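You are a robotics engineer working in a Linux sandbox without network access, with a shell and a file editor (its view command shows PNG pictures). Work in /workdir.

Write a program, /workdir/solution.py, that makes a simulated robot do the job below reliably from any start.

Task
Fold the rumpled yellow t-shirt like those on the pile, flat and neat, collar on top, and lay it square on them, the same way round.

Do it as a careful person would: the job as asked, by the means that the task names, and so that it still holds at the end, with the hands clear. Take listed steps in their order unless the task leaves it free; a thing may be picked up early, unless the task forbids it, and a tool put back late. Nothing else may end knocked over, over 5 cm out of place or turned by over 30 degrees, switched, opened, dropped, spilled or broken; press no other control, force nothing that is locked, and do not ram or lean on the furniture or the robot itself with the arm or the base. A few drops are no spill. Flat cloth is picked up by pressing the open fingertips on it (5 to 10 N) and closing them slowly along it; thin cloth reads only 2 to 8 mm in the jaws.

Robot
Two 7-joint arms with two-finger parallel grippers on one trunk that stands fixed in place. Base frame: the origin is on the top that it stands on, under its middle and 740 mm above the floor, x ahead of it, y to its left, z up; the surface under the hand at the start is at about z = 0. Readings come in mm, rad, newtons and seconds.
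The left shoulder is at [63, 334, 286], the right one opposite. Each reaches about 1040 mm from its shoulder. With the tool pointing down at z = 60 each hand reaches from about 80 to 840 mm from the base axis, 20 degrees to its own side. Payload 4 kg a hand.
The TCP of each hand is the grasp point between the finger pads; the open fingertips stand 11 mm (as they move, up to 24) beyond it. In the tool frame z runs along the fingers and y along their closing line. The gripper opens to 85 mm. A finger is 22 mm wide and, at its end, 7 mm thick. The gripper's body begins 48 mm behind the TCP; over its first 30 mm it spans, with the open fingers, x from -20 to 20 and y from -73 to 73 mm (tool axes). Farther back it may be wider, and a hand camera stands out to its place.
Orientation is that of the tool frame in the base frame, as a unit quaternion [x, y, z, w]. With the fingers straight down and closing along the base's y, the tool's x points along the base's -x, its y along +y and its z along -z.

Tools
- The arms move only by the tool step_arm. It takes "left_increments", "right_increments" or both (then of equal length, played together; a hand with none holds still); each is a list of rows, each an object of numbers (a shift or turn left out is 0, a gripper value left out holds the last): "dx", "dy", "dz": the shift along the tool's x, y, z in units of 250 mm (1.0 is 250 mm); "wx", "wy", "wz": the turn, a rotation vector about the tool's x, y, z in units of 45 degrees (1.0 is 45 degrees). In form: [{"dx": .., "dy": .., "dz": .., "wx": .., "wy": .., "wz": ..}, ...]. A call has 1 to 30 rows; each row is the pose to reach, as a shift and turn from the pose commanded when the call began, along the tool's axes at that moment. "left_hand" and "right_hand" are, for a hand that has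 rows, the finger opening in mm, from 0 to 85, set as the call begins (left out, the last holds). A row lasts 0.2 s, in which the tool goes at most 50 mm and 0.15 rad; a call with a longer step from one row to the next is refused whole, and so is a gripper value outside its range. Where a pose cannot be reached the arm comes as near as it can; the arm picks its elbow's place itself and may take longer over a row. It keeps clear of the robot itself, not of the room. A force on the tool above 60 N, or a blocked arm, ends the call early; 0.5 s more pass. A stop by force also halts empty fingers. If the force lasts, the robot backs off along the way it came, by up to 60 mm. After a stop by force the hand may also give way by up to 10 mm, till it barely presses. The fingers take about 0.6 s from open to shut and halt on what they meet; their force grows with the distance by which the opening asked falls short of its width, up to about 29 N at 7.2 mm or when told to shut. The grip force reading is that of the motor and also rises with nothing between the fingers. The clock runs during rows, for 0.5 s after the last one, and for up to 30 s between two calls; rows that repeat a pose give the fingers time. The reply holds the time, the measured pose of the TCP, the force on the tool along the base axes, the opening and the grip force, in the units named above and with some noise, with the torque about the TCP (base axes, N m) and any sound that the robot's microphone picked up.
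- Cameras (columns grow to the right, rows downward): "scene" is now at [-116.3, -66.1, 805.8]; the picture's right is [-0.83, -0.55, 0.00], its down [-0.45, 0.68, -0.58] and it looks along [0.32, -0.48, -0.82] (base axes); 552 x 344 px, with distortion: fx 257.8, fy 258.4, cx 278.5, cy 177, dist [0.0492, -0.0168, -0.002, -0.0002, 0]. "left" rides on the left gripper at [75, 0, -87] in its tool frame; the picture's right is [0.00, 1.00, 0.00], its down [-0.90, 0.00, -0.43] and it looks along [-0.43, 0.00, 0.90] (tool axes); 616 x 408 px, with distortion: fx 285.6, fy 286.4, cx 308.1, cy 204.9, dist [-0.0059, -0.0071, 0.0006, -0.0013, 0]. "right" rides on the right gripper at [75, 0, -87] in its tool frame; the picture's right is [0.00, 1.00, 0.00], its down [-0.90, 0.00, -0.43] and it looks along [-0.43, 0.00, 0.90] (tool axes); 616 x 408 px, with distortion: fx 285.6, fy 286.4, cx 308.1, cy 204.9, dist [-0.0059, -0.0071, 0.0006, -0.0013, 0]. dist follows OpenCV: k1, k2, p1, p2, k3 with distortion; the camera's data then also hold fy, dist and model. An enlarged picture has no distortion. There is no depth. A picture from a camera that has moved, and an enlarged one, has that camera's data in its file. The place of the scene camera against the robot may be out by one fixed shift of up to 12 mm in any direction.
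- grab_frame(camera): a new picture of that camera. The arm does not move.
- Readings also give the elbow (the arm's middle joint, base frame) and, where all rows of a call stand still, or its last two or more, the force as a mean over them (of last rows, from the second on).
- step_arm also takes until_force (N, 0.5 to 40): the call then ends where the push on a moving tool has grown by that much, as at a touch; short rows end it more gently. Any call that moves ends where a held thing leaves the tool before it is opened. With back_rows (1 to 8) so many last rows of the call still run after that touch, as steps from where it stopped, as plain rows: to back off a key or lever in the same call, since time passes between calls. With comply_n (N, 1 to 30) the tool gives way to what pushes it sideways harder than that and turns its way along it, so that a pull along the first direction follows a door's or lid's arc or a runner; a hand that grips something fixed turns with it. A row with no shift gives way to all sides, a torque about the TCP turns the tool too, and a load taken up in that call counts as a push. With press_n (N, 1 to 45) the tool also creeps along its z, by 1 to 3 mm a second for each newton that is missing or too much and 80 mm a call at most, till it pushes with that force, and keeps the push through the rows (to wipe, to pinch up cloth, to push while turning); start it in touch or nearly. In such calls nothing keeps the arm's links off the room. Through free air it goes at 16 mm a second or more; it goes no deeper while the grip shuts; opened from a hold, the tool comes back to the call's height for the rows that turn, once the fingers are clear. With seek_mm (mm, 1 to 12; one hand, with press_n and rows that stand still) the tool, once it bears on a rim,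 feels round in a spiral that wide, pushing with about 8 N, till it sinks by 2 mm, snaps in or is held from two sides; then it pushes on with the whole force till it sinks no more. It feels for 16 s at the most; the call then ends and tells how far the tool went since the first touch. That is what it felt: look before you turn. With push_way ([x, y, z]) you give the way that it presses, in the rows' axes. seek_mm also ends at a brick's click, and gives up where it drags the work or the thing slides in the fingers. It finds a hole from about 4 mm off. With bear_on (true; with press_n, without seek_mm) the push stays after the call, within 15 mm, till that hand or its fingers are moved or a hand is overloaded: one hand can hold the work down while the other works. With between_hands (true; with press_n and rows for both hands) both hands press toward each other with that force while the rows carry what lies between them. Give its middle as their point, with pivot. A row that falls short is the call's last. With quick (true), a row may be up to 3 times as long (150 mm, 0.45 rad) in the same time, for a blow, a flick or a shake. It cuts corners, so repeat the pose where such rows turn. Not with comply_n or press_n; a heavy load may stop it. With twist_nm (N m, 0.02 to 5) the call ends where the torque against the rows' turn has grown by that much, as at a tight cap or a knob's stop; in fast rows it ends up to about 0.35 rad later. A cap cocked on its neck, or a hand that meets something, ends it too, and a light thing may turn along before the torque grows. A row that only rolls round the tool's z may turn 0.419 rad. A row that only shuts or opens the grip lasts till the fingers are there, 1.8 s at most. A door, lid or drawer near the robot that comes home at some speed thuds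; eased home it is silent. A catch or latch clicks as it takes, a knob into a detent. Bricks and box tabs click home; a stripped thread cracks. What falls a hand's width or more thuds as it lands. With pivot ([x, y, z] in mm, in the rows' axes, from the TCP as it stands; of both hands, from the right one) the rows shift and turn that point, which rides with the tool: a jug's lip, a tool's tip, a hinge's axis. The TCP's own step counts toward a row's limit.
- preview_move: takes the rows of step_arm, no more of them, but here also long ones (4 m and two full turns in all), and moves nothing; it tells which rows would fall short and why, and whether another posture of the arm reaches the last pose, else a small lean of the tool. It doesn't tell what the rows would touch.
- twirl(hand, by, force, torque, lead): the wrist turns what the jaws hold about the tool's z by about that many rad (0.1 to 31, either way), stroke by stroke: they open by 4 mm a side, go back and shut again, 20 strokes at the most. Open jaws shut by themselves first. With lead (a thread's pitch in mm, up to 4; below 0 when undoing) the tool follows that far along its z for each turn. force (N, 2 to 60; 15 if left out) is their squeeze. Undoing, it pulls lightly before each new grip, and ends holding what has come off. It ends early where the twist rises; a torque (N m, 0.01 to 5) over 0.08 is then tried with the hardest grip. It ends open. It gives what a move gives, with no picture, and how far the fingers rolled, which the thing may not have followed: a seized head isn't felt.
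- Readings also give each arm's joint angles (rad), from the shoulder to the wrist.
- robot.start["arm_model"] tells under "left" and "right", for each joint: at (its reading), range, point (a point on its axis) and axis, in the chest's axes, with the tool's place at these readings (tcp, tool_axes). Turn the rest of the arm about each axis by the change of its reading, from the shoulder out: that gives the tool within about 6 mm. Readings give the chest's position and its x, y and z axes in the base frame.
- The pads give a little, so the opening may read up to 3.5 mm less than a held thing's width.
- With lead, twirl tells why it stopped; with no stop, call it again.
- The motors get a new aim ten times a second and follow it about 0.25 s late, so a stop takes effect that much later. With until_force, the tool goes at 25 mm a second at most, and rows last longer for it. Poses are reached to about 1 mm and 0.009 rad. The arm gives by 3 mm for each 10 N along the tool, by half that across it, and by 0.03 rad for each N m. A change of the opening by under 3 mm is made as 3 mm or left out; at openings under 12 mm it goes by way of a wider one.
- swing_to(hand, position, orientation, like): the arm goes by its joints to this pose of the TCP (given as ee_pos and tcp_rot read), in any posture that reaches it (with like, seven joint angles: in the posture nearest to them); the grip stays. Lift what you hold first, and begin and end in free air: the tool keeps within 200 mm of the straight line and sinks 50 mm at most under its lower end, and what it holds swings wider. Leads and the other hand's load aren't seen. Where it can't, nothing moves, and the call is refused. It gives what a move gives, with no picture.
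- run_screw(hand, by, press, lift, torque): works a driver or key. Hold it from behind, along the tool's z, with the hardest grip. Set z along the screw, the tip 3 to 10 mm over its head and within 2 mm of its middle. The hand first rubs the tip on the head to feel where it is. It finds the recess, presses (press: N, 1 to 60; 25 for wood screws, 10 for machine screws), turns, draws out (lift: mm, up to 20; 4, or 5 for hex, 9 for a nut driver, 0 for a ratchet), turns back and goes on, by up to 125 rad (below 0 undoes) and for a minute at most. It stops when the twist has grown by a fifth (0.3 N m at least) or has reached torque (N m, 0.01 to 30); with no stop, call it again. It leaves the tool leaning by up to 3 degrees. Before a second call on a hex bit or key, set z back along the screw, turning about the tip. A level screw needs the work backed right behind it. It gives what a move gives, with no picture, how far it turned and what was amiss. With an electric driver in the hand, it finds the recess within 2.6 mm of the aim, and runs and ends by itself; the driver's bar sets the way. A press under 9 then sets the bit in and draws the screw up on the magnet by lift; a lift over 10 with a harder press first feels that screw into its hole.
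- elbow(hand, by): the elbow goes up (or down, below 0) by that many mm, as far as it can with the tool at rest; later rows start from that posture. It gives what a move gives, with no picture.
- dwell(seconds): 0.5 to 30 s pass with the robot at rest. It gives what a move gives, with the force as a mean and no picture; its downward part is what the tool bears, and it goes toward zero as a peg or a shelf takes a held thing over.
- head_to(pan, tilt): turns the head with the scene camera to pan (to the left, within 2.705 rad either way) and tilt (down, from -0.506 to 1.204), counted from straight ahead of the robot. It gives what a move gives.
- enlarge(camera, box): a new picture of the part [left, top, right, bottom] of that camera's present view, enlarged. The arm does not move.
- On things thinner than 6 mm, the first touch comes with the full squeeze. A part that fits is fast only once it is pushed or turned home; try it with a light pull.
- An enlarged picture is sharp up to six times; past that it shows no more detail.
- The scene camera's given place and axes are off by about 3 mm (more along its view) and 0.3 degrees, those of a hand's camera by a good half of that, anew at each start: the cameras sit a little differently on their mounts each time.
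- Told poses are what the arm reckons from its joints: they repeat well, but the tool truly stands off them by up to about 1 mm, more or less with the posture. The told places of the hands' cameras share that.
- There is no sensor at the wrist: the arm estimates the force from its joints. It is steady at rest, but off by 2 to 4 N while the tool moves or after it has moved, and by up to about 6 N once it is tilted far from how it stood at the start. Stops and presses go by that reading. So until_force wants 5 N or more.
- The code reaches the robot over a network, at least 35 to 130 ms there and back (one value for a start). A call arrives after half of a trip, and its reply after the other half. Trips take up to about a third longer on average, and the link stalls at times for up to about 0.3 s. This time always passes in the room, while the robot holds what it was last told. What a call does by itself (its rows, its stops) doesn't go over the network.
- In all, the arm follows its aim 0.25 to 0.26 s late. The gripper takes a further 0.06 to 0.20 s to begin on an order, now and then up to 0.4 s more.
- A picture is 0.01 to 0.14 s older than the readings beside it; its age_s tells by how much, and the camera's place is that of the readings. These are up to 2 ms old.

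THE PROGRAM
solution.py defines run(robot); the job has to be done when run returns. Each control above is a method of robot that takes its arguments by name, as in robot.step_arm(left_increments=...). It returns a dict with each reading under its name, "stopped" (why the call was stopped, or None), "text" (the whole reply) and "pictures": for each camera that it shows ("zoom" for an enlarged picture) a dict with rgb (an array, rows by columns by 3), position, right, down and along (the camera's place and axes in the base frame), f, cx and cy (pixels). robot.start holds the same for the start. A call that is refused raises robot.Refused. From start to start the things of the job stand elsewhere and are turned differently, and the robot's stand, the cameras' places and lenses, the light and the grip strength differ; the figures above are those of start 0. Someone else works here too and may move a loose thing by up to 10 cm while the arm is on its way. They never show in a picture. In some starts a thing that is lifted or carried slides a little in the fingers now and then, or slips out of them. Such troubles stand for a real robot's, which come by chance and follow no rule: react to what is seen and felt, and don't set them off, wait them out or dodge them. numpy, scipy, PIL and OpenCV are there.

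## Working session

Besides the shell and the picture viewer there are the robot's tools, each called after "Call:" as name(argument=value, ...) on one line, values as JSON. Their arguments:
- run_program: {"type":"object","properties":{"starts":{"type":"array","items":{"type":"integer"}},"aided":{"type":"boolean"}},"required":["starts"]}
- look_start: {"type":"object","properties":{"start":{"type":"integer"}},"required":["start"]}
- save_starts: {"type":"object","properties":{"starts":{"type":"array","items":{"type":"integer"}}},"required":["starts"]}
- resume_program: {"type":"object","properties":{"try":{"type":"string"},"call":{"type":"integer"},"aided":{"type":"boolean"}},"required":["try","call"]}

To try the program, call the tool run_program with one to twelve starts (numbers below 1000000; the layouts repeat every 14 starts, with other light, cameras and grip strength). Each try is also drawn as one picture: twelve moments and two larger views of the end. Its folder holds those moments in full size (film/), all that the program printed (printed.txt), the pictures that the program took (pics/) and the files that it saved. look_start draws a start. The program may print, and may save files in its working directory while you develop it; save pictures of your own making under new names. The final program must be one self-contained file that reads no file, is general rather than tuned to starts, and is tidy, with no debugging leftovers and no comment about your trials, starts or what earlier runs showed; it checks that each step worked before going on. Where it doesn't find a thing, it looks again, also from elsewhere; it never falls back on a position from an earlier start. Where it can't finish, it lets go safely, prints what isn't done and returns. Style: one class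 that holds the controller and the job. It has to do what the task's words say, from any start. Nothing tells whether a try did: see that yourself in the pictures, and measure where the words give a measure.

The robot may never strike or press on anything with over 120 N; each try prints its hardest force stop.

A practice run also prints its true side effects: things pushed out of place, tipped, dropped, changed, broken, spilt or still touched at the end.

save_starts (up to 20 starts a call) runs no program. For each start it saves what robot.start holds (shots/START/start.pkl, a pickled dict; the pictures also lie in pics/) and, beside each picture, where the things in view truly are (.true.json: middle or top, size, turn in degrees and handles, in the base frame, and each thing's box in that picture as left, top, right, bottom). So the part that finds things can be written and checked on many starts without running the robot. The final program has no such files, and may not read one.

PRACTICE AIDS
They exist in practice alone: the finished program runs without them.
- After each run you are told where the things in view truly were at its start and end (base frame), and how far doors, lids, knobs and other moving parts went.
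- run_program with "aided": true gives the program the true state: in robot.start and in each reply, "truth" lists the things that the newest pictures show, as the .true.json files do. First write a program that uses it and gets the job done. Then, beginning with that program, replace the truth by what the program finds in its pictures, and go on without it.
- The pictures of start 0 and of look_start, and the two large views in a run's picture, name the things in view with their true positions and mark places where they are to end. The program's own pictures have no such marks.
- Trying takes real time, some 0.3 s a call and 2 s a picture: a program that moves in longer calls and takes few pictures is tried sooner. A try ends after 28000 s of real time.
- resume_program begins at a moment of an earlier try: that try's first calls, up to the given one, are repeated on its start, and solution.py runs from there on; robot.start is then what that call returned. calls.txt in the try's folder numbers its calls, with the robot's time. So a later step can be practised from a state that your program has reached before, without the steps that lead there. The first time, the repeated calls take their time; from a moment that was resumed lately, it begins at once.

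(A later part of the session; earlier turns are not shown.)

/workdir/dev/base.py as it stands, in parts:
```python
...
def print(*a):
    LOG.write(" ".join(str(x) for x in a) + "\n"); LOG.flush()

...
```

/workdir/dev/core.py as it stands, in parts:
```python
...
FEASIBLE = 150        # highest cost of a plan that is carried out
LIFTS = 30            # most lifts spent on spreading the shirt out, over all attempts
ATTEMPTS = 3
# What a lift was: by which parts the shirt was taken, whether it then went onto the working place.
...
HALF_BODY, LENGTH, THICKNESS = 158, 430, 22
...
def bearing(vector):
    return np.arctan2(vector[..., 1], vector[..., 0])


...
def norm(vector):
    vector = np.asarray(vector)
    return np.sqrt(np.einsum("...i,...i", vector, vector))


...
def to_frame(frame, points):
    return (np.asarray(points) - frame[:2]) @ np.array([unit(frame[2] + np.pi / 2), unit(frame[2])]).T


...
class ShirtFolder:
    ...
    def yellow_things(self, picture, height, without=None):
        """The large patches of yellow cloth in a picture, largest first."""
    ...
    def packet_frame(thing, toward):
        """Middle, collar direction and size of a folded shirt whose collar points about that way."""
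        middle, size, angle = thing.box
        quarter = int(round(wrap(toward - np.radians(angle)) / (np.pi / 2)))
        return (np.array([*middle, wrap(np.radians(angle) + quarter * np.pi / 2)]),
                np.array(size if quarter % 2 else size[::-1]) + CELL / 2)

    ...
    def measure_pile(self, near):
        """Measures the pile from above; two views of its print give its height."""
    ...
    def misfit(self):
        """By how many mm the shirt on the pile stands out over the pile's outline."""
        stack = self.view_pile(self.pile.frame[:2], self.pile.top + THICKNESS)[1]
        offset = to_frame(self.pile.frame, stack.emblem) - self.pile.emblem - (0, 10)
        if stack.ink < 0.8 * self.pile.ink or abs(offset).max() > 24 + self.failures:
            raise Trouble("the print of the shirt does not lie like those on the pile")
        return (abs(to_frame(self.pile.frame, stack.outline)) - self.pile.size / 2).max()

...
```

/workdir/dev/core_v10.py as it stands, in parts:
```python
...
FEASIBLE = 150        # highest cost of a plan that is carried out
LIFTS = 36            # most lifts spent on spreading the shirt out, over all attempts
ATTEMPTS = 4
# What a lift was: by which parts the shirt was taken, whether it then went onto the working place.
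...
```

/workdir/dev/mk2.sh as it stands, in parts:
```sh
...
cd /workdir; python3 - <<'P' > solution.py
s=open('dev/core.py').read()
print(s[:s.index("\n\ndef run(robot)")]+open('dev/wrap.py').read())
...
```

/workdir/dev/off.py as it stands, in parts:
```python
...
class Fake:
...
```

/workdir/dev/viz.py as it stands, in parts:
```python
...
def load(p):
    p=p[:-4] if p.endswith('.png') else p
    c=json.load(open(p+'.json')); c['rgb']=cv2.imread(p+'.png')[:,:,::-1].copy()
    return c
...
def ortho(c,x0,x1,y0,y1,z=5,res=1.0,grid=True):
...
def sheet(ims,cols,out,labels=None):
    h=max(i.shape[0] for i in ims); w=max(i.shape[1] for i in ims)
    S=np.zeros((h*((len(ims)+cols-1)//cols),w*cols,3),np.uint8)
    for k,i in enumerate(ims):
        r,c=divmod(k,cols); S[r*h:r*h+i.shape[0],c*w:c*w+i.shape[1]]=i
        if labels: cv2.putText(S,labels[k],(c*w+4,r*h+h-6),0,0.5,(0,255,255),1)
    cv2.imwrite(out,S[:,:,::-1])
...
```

View /workdir/v/s.png

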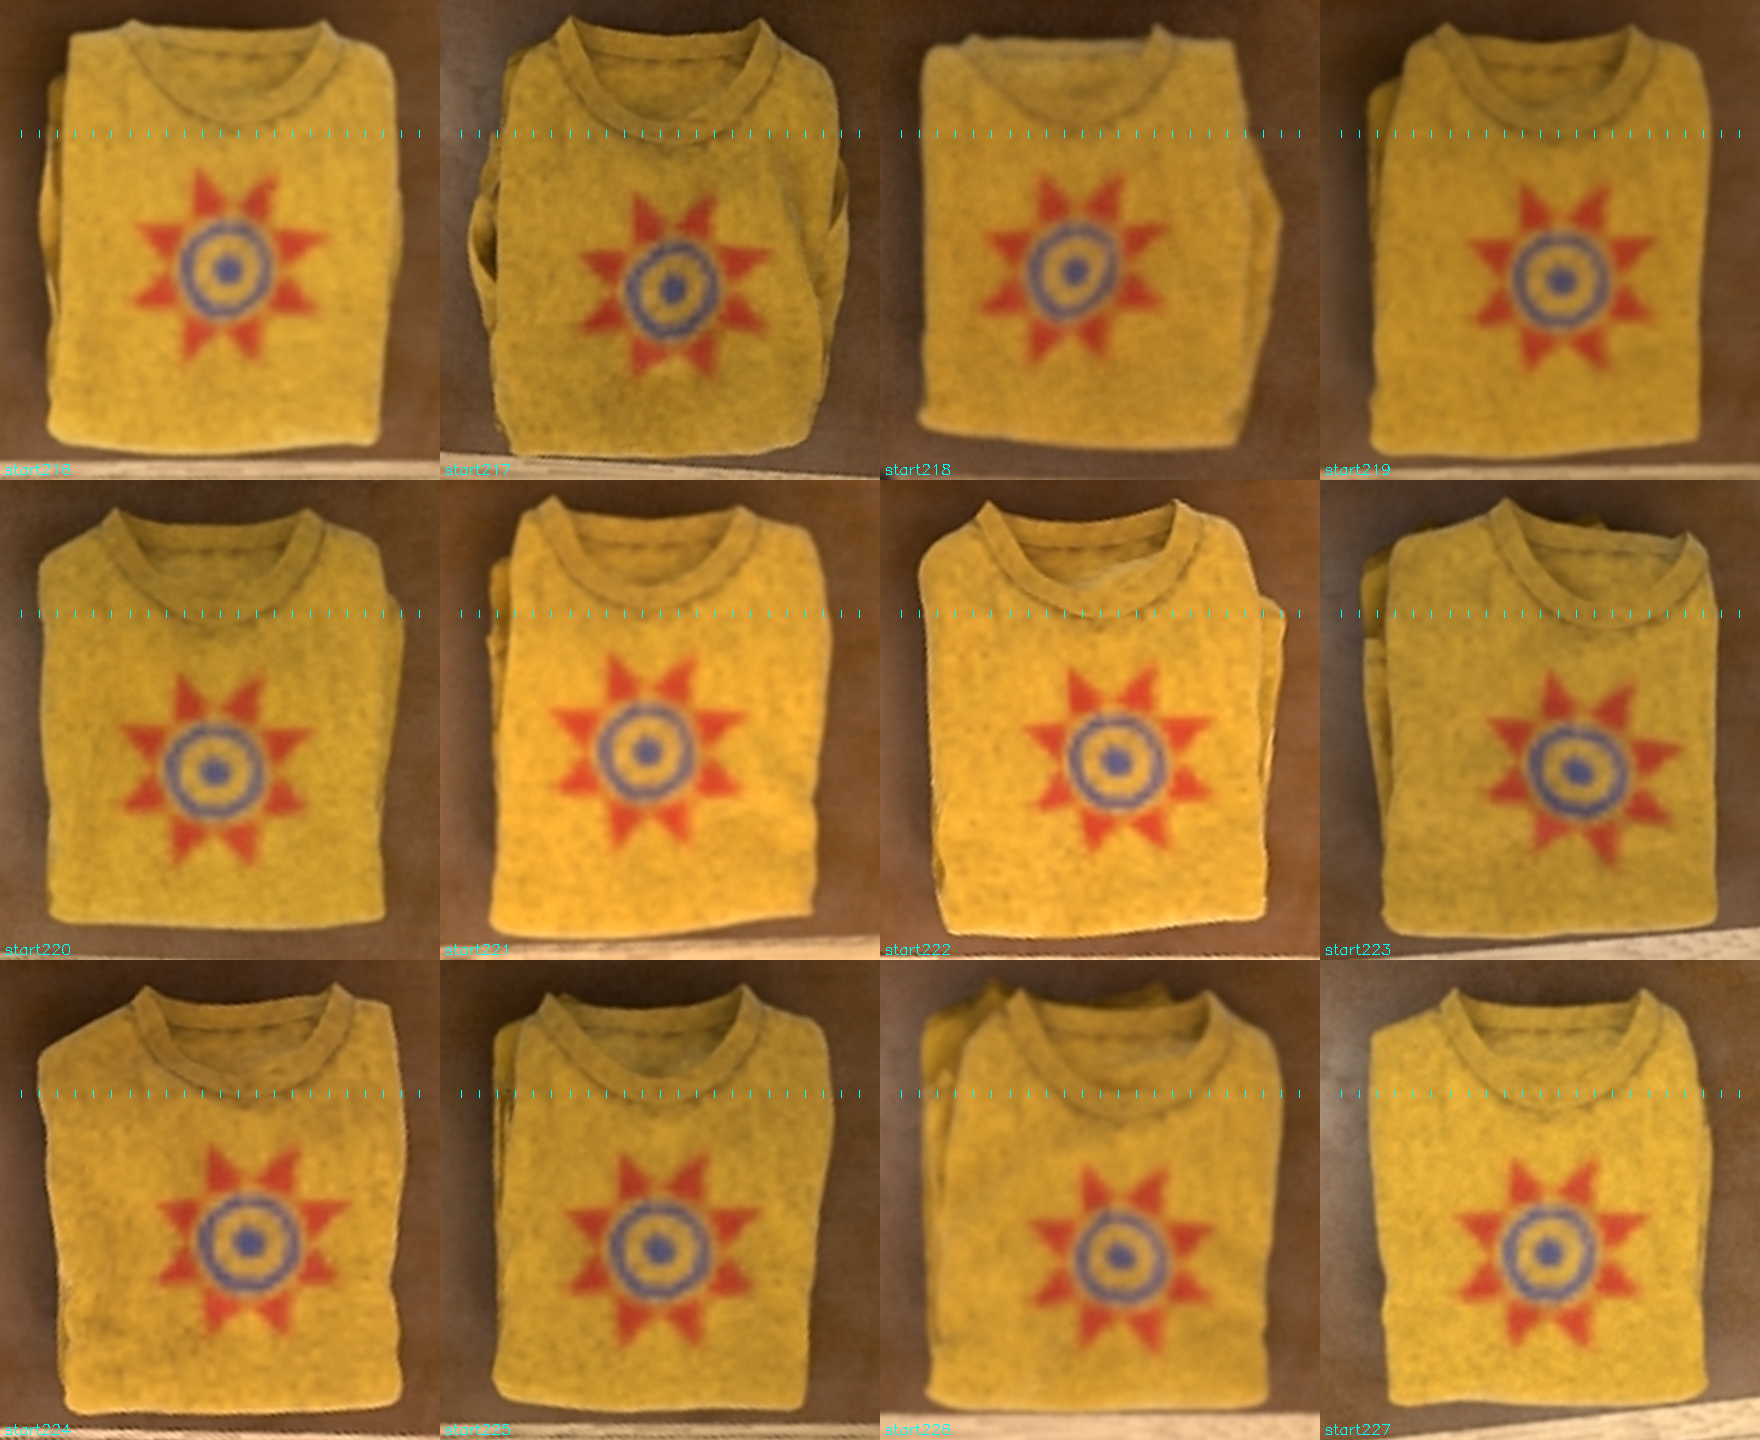

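```bash
cd /workdir; export OMP_NUM_THREADS=1; cat > dev/t45.py <<'E'
import sys,re; sys.path.insert(0,'/workdir/dev')
from off import *
f=ShirtFolder(Fake(0)); ims=[];nm=[]
for s in (223,219,220):
    fs=[x for x in sorted(glob.glob(f'/workdir/runs/045_start{s}/pics/*.png'),key=lambda p:int(os.path.basename(p).split('_')[0])) if '/000_' not in x and 'scene' not in x]
    for i in range(3,len(fs)):
        c=load(fs[i]); th=[t for t in f.yellow_things(c,16) if t.emblem is None and 30000<t.area<50000]
        if th and c['position'][2]<520 and th[0].squareness>0.75: break
    print(s,os.path.basename(fs[i]),np.round(th[0].box[1]),round(th[0].squareness,3))
    st=max([t for t in f.yellow_things(load(fs[i-1]),8) if t.emblem is None],key=lambda t:t.area)
    sf,_=f.packet_frame(st,bearing(np.array(th[0].box[0])-np.array(st.box[0])))
    for j in range(i-4,i+1):
        x,y,a=sf; H=360
        im=ortho(load(fs[j]),x-H,x+H,y-H,y+H,z=8,res=1.5,grid=False)
        k=im.shape[0]/2; im=cv2.warpAffine(im,cv2.getRotationMatrix2D((k,k),-np.degrees(a),1),im.shape[:2]); k=int(k)
        for u in (-63,0,63): cv2.line(im,(k+u,0),(k+u,2*k),(0,255,255),1)
        ims.append(im[k-175:k+175,k-170:k+170].copy()); nm.append(f'{s} '+os.path.basename(fs[j])[:3])
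sheet(ims,5,'/workdir/v/s.png',nm)
E
rm -f v/s.png; python3 dev/t45.py
cat > dev/t46.py <<'E'
"""Replays the program's own last check on the recorded pictures."""
import sys,re; sys.path.insert(0,'/workdir/dev')
from off import *
f=ShirtFolder(Fake(0))
for run in sys.argv[1:]:
    s=int(run.split('start')[1])%14
    home=np.array({4:(582,-485),11:(782,-585),7:(635,681)}.get(s,(685,681) if s in (2,3,5,7,13) else (682,-485)),float)
    fs=[x for x in sorted(glob.glob(f'/workdir/runs/{run}/pics/*.png'),key=lambda p:int(os.path.basename(p).split('_')[0])) if '/000_' not in x and 'scene' not in x]
    pics=iter([load(x) for x in fs[:4]]); f.look_at=lambda *a: next(pics); f.measure_pile(home)
    seq=[]
    for x in fs[-7:]:
        c=load(x); th=[t for t in f.yellow_things(c,f.pile.top) if t.emblem is not None and t.squareness>0.75]
        if th: seq.append((c,th[0]))
    d=[norm(t.middle-home) for _,t in seq]; k=max(range(len(seq)-1),key=lambda i:min(d[i],d[i+1]))
    fr,_=f.packet_frame(seq[k][1],f.pile.frame[2])
    st=[t for t in f.yellow_things(seq[k+1][0],f.pile.top+THICKNESS) if t.emblem is not None][0]
    loc=to_frame(fr,st.outline); e=to_frame(fr,st.emblem)
    print(run[4:],'offset',np.round(e-f.pile.emblem-(0,10)),'print from own middle',round(e[0]-(loc[:,0].max()+loc[:,0].min())/2),'over',round((abs(loc)-f.pile.size/2).max()))
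E
python3 dev/t46.py 044_start{201..211} 045_start{216..227}
```

```text
223 207_left.png [224. 183.] 0.904
219 205_right.png [197. 211.] 0.889
220 187_right.png [194. 215.] 0.893
start201 offset [-0.  4.] print from own middle -6 over 11
start202 offset [ 2. -6.] print from own middle 1 over 14
start203 offset [-3. -6.] print from own middle 2 over 6
start204 offset [-10.   7.] print from own middle -3 over 12
start205 offset [-8. -5.] print from own middle -6 over 8
start206 offset [-1. -3.] print from own middle 0 over 12
start207 offset [-0.  9.] print from own middle -3 over 5
start208 offset [-4.  5.] print from own middle -4 over 7
start209 offset [-3. -5.] print from own middle -2 over 10
start210 offset [-13.   5.] print from own middle -5 over 15
start211 offset [ 1. 15.] print from own middle -1 over 12
start216 offset [-2. 13.] print from own middle -1 over 7
start217 offset [-9.  1.] print from own middle -7 over 12
start218 offset [13. 19.] print from own middle 13 over 13
start219 offset [-10.  10.] print from own middle -10 over 10
start220 offset [5. 3.] print from own middle 3 over 12
start221 offset [ 5. 15.] print from own middle 6 over 10
start222 offset [-13.   4.] print from own middle -10 over 9
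start223 offset [-23.   2.] print from own middle -17 over 11
start224 offset [-12.   9.] print from own middle -14 over 11
start225 offset [-1. -4.] print from own middle 1 over 7
start226 offset [-19. -11.] print from own middle -9 over 14
start227 offset [-3.  1.] print from own middle -3 over 7
```

View /workdir/v/s.png

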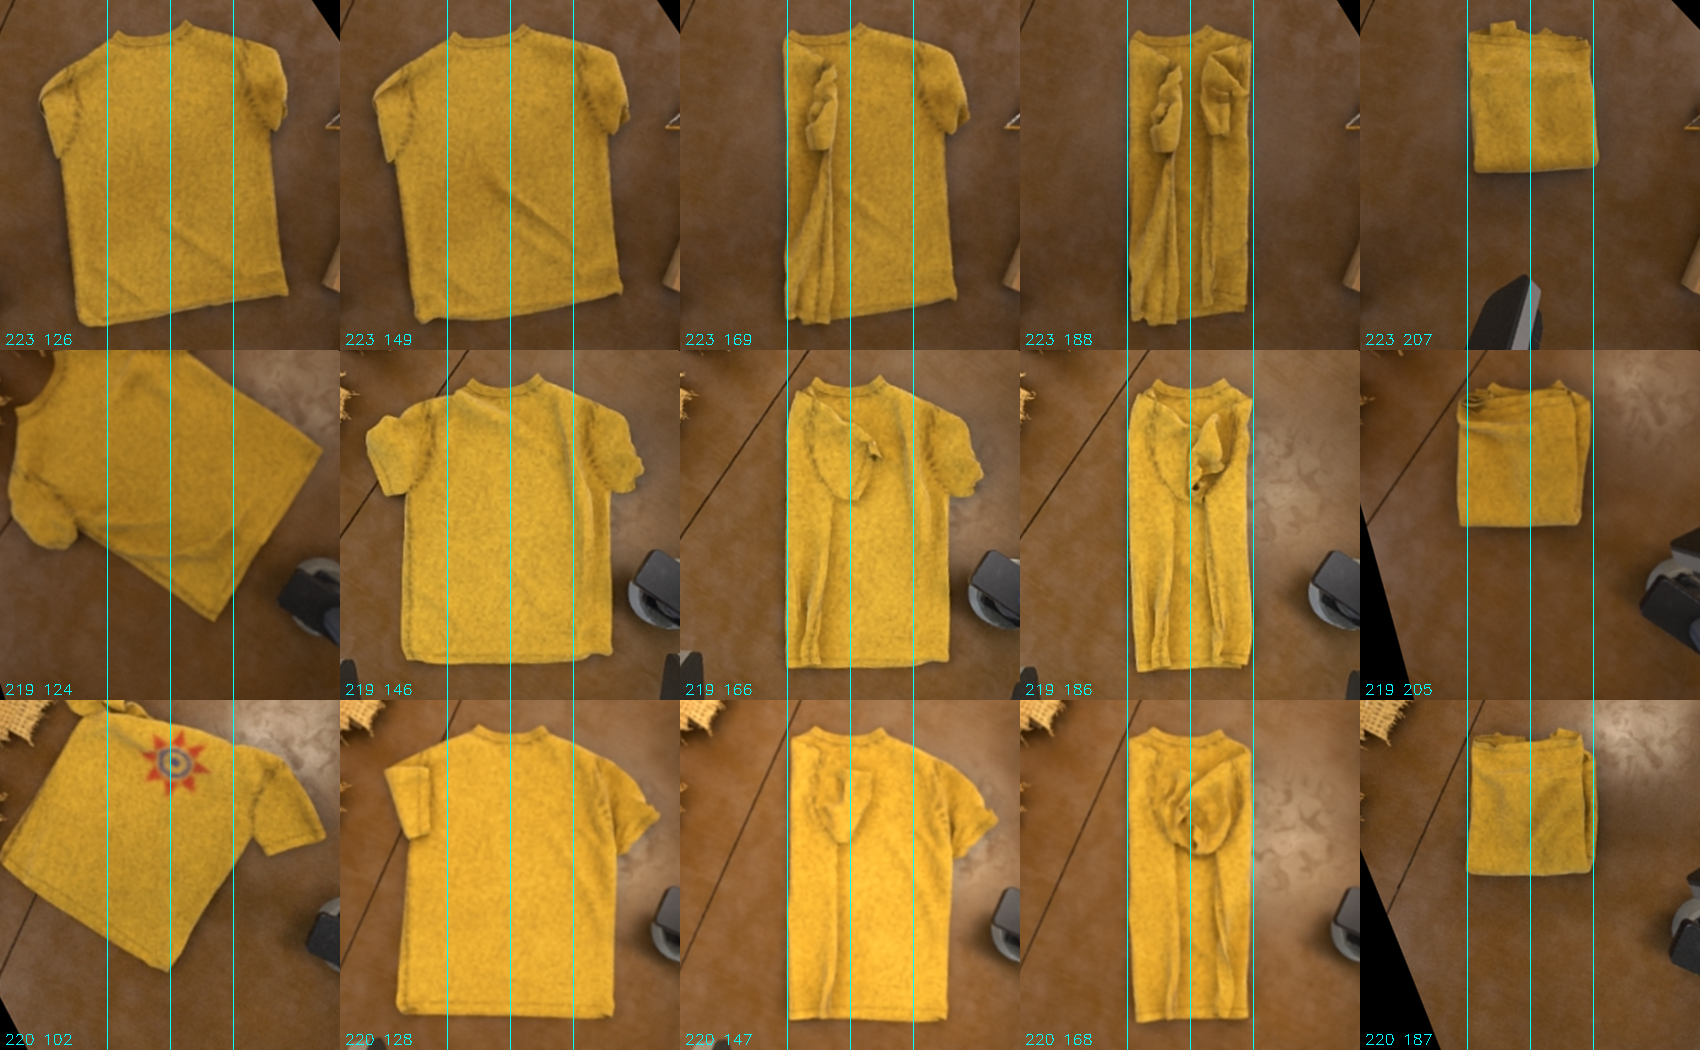

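```bash
cd /workdir; export OMP_NUM_THREADS=1; python3 - <<'E'
s=open('dev/core.py').read()
def rep(a,b):
    global s
    assert s.count(a)==1,a
    s=s.replace(a,b)
rep("abs(offset).max() > 24 + self.failures:","(abs(offset) - (20, 24)).max() > self.failures:")
rep("LIFTS = 30 ","LIFTS = 36 ")
rep("ATTEMPTS = 3","ATTEMPTS = 4")
open('dev/core.py','w').write(s)
E
cp dev/core.py solution.py; diff dev/core_v11.py solution.py; python3 -m py_compile solution.py && echo ok; grep -n "#" solution.py | grep -v -- "-----" | cut -c1-140
```

```text
39,40c39,40
< LIFTS = 30            # most lifts spent on spreading the shirt out, over all attempts
< ATTEMPTS = 3
---
> LIFTS = 36            # most lifts spent on spreading the shirt out, over all attempts
> ATTEMPTS = 4
1367c1367
<         if stack.ink < 0.8 * self.pile.ink or abs(offset).max() > 24 + self.failures:
---
>         if stack.ink < 0.8 * self.pile.ink or (abs(offset) - (20, 24)).max() > self.failures:
ok
23:# Spheres that enclose the wrist, gripper and camera: tool x, tool z, radius.
27:# Upright cylinders to keep out of, round the post of the head: place, top, radius, weight.
32:FINGERTIP = 20        # how far the pinched cloth is beyond the TCP
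33:PUSH_Z = 18           # height of the TCP with the open fingers against the lowest shirt of the pile
34:TOUCH_Z = 28          # height of the TCP with the fingertips just over the table
35:PARKED = 0.6          # how far outward an idle arm is turned
36:PERCH_Z = 540         # height at which the arms pass over whatever stands on the table
37:LOW, TALL = 60, 440   # least and greatest height assumed for whatever stands on the table
38:FEASIBLE = 150        # highest cost of a plan that is carried out
39:LIFTS = 36            # most lifts spent on spreading the shirt out, over all attempts
41:# What a lift was: by which parts the shirt was taken, whether it then went onto the working place.
115:        self.lanes = None         # distance to the nearest thing on the table, other than the shirts
116:        self.room = np.full(GRID[::-1], 1000, np.float32)     # the same, counting the pile
117:        self.floor_cost = None    # how unfit each place is for the shirt
119:        self.way_back = []        # frames through which the pile has been slid
120:        self.laden = False        # whether the shirt may be on the pile
164:        # What overhangs the table is nearer to the fingers than the map shows.
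199:            # Near the end of the wrist's range the jaws lag behind, and the cloth takes the twist.
363:                # A pose on the way that is missed twice is left out.
980:            # The hem was held away from its seams: the next hold is at the other end.
1165:            # A sleeve that lies tucked under comes out on top, pointing outward: it is folded farther in.
1194:        # The hem is aimed just left of the chest's middle, since it drifts to the right when the packet hangs.
1249:            # A shirt that lies badly on the pile may hide its outline.
1275:        # Both hands lean alike, so that the packet hangs square between them.
1287:            # What the pile stands close to, it may slide along; it keeps the margin from all else.
```

Call:
run_program(starts=[229], aided=false)

```text
start 229: the program ran to its end; ended at 1818 s after 764 calls; force stops 0; side effects: none; picture: runs/046_start229/film.png
truly, at the start (base frame, mm): yellow t-shirt middle [610.0, 389.0, 26.0], its own corners (two of the hem, then the upper outer ends) [[601.0, 372.0, 1.0], [663.0, 398.0, 1.0], [701.0, 415.0, 5.0], [529.0, 332.0, 1.0]], the middle of its top edge [725.0, 374.0, 1.0], 24% lying open; heart practice frame middle [387.0, 681.0, 25.0], turned 180.0 degrees; folded yellow t-shirt middle [685.0, 681.0, 31.0], turned 91.0 degrees; folded yellow t-shirt middle [674.0, 689.0, 10.0], turned 89.0 degrees; punch needle middle [447.0, 875.0, 11.0], turned -178.0 degrees; maple punch needle middle [581.0, -86.0, 11.0], turned 155.0 degrees; punch needle middle [447.0, 927.0, 11.0], turned 176.0 degrees; yarn ball middle [505.0, -252.0, 34.0], turned -150.0 degrees
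truly, at the end (base frame, mm): yellow t-shirt middle [706.0, 693.0, 55.0], its own corners (two of the hem, then the upper outer ends) [[608.0, 654.0, 58.0], [618.0, 754.0, 44.0], [679.0, 749.0, 62.0], [662.0, 653.0, 55.0]], the middle of its top edge [594.0, 700.0, 43.0], 27% lying open
Attempt 1 failed: the shirt does not lie square on the pile.
Attempt 2 failed: the folded shirt is not neat.
The shirt lies folded on the pile.
```

```bash
cd /workdir; export OMP_NUM_THREADS=1; rm -f v/s.png; timeout 25 python3 dev/judge.py 2 046_start229
```

```text
start229 pile [184. 220.] stack [197. 243.] over l/r/collar/fold [-1.  8.  5.  8.] turn 0.6 emblem [-9. -8.] | end [ 7. 17.] -2.8 [197. 236.]
```

View /workdir/v/s.png

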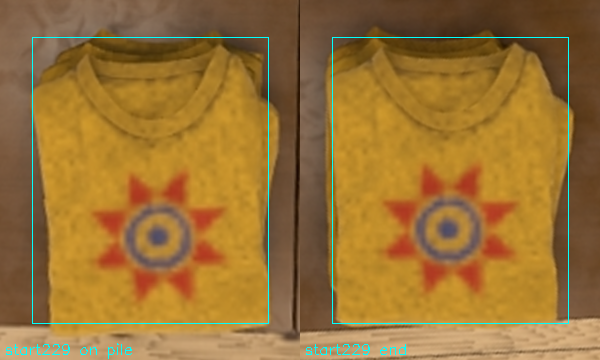

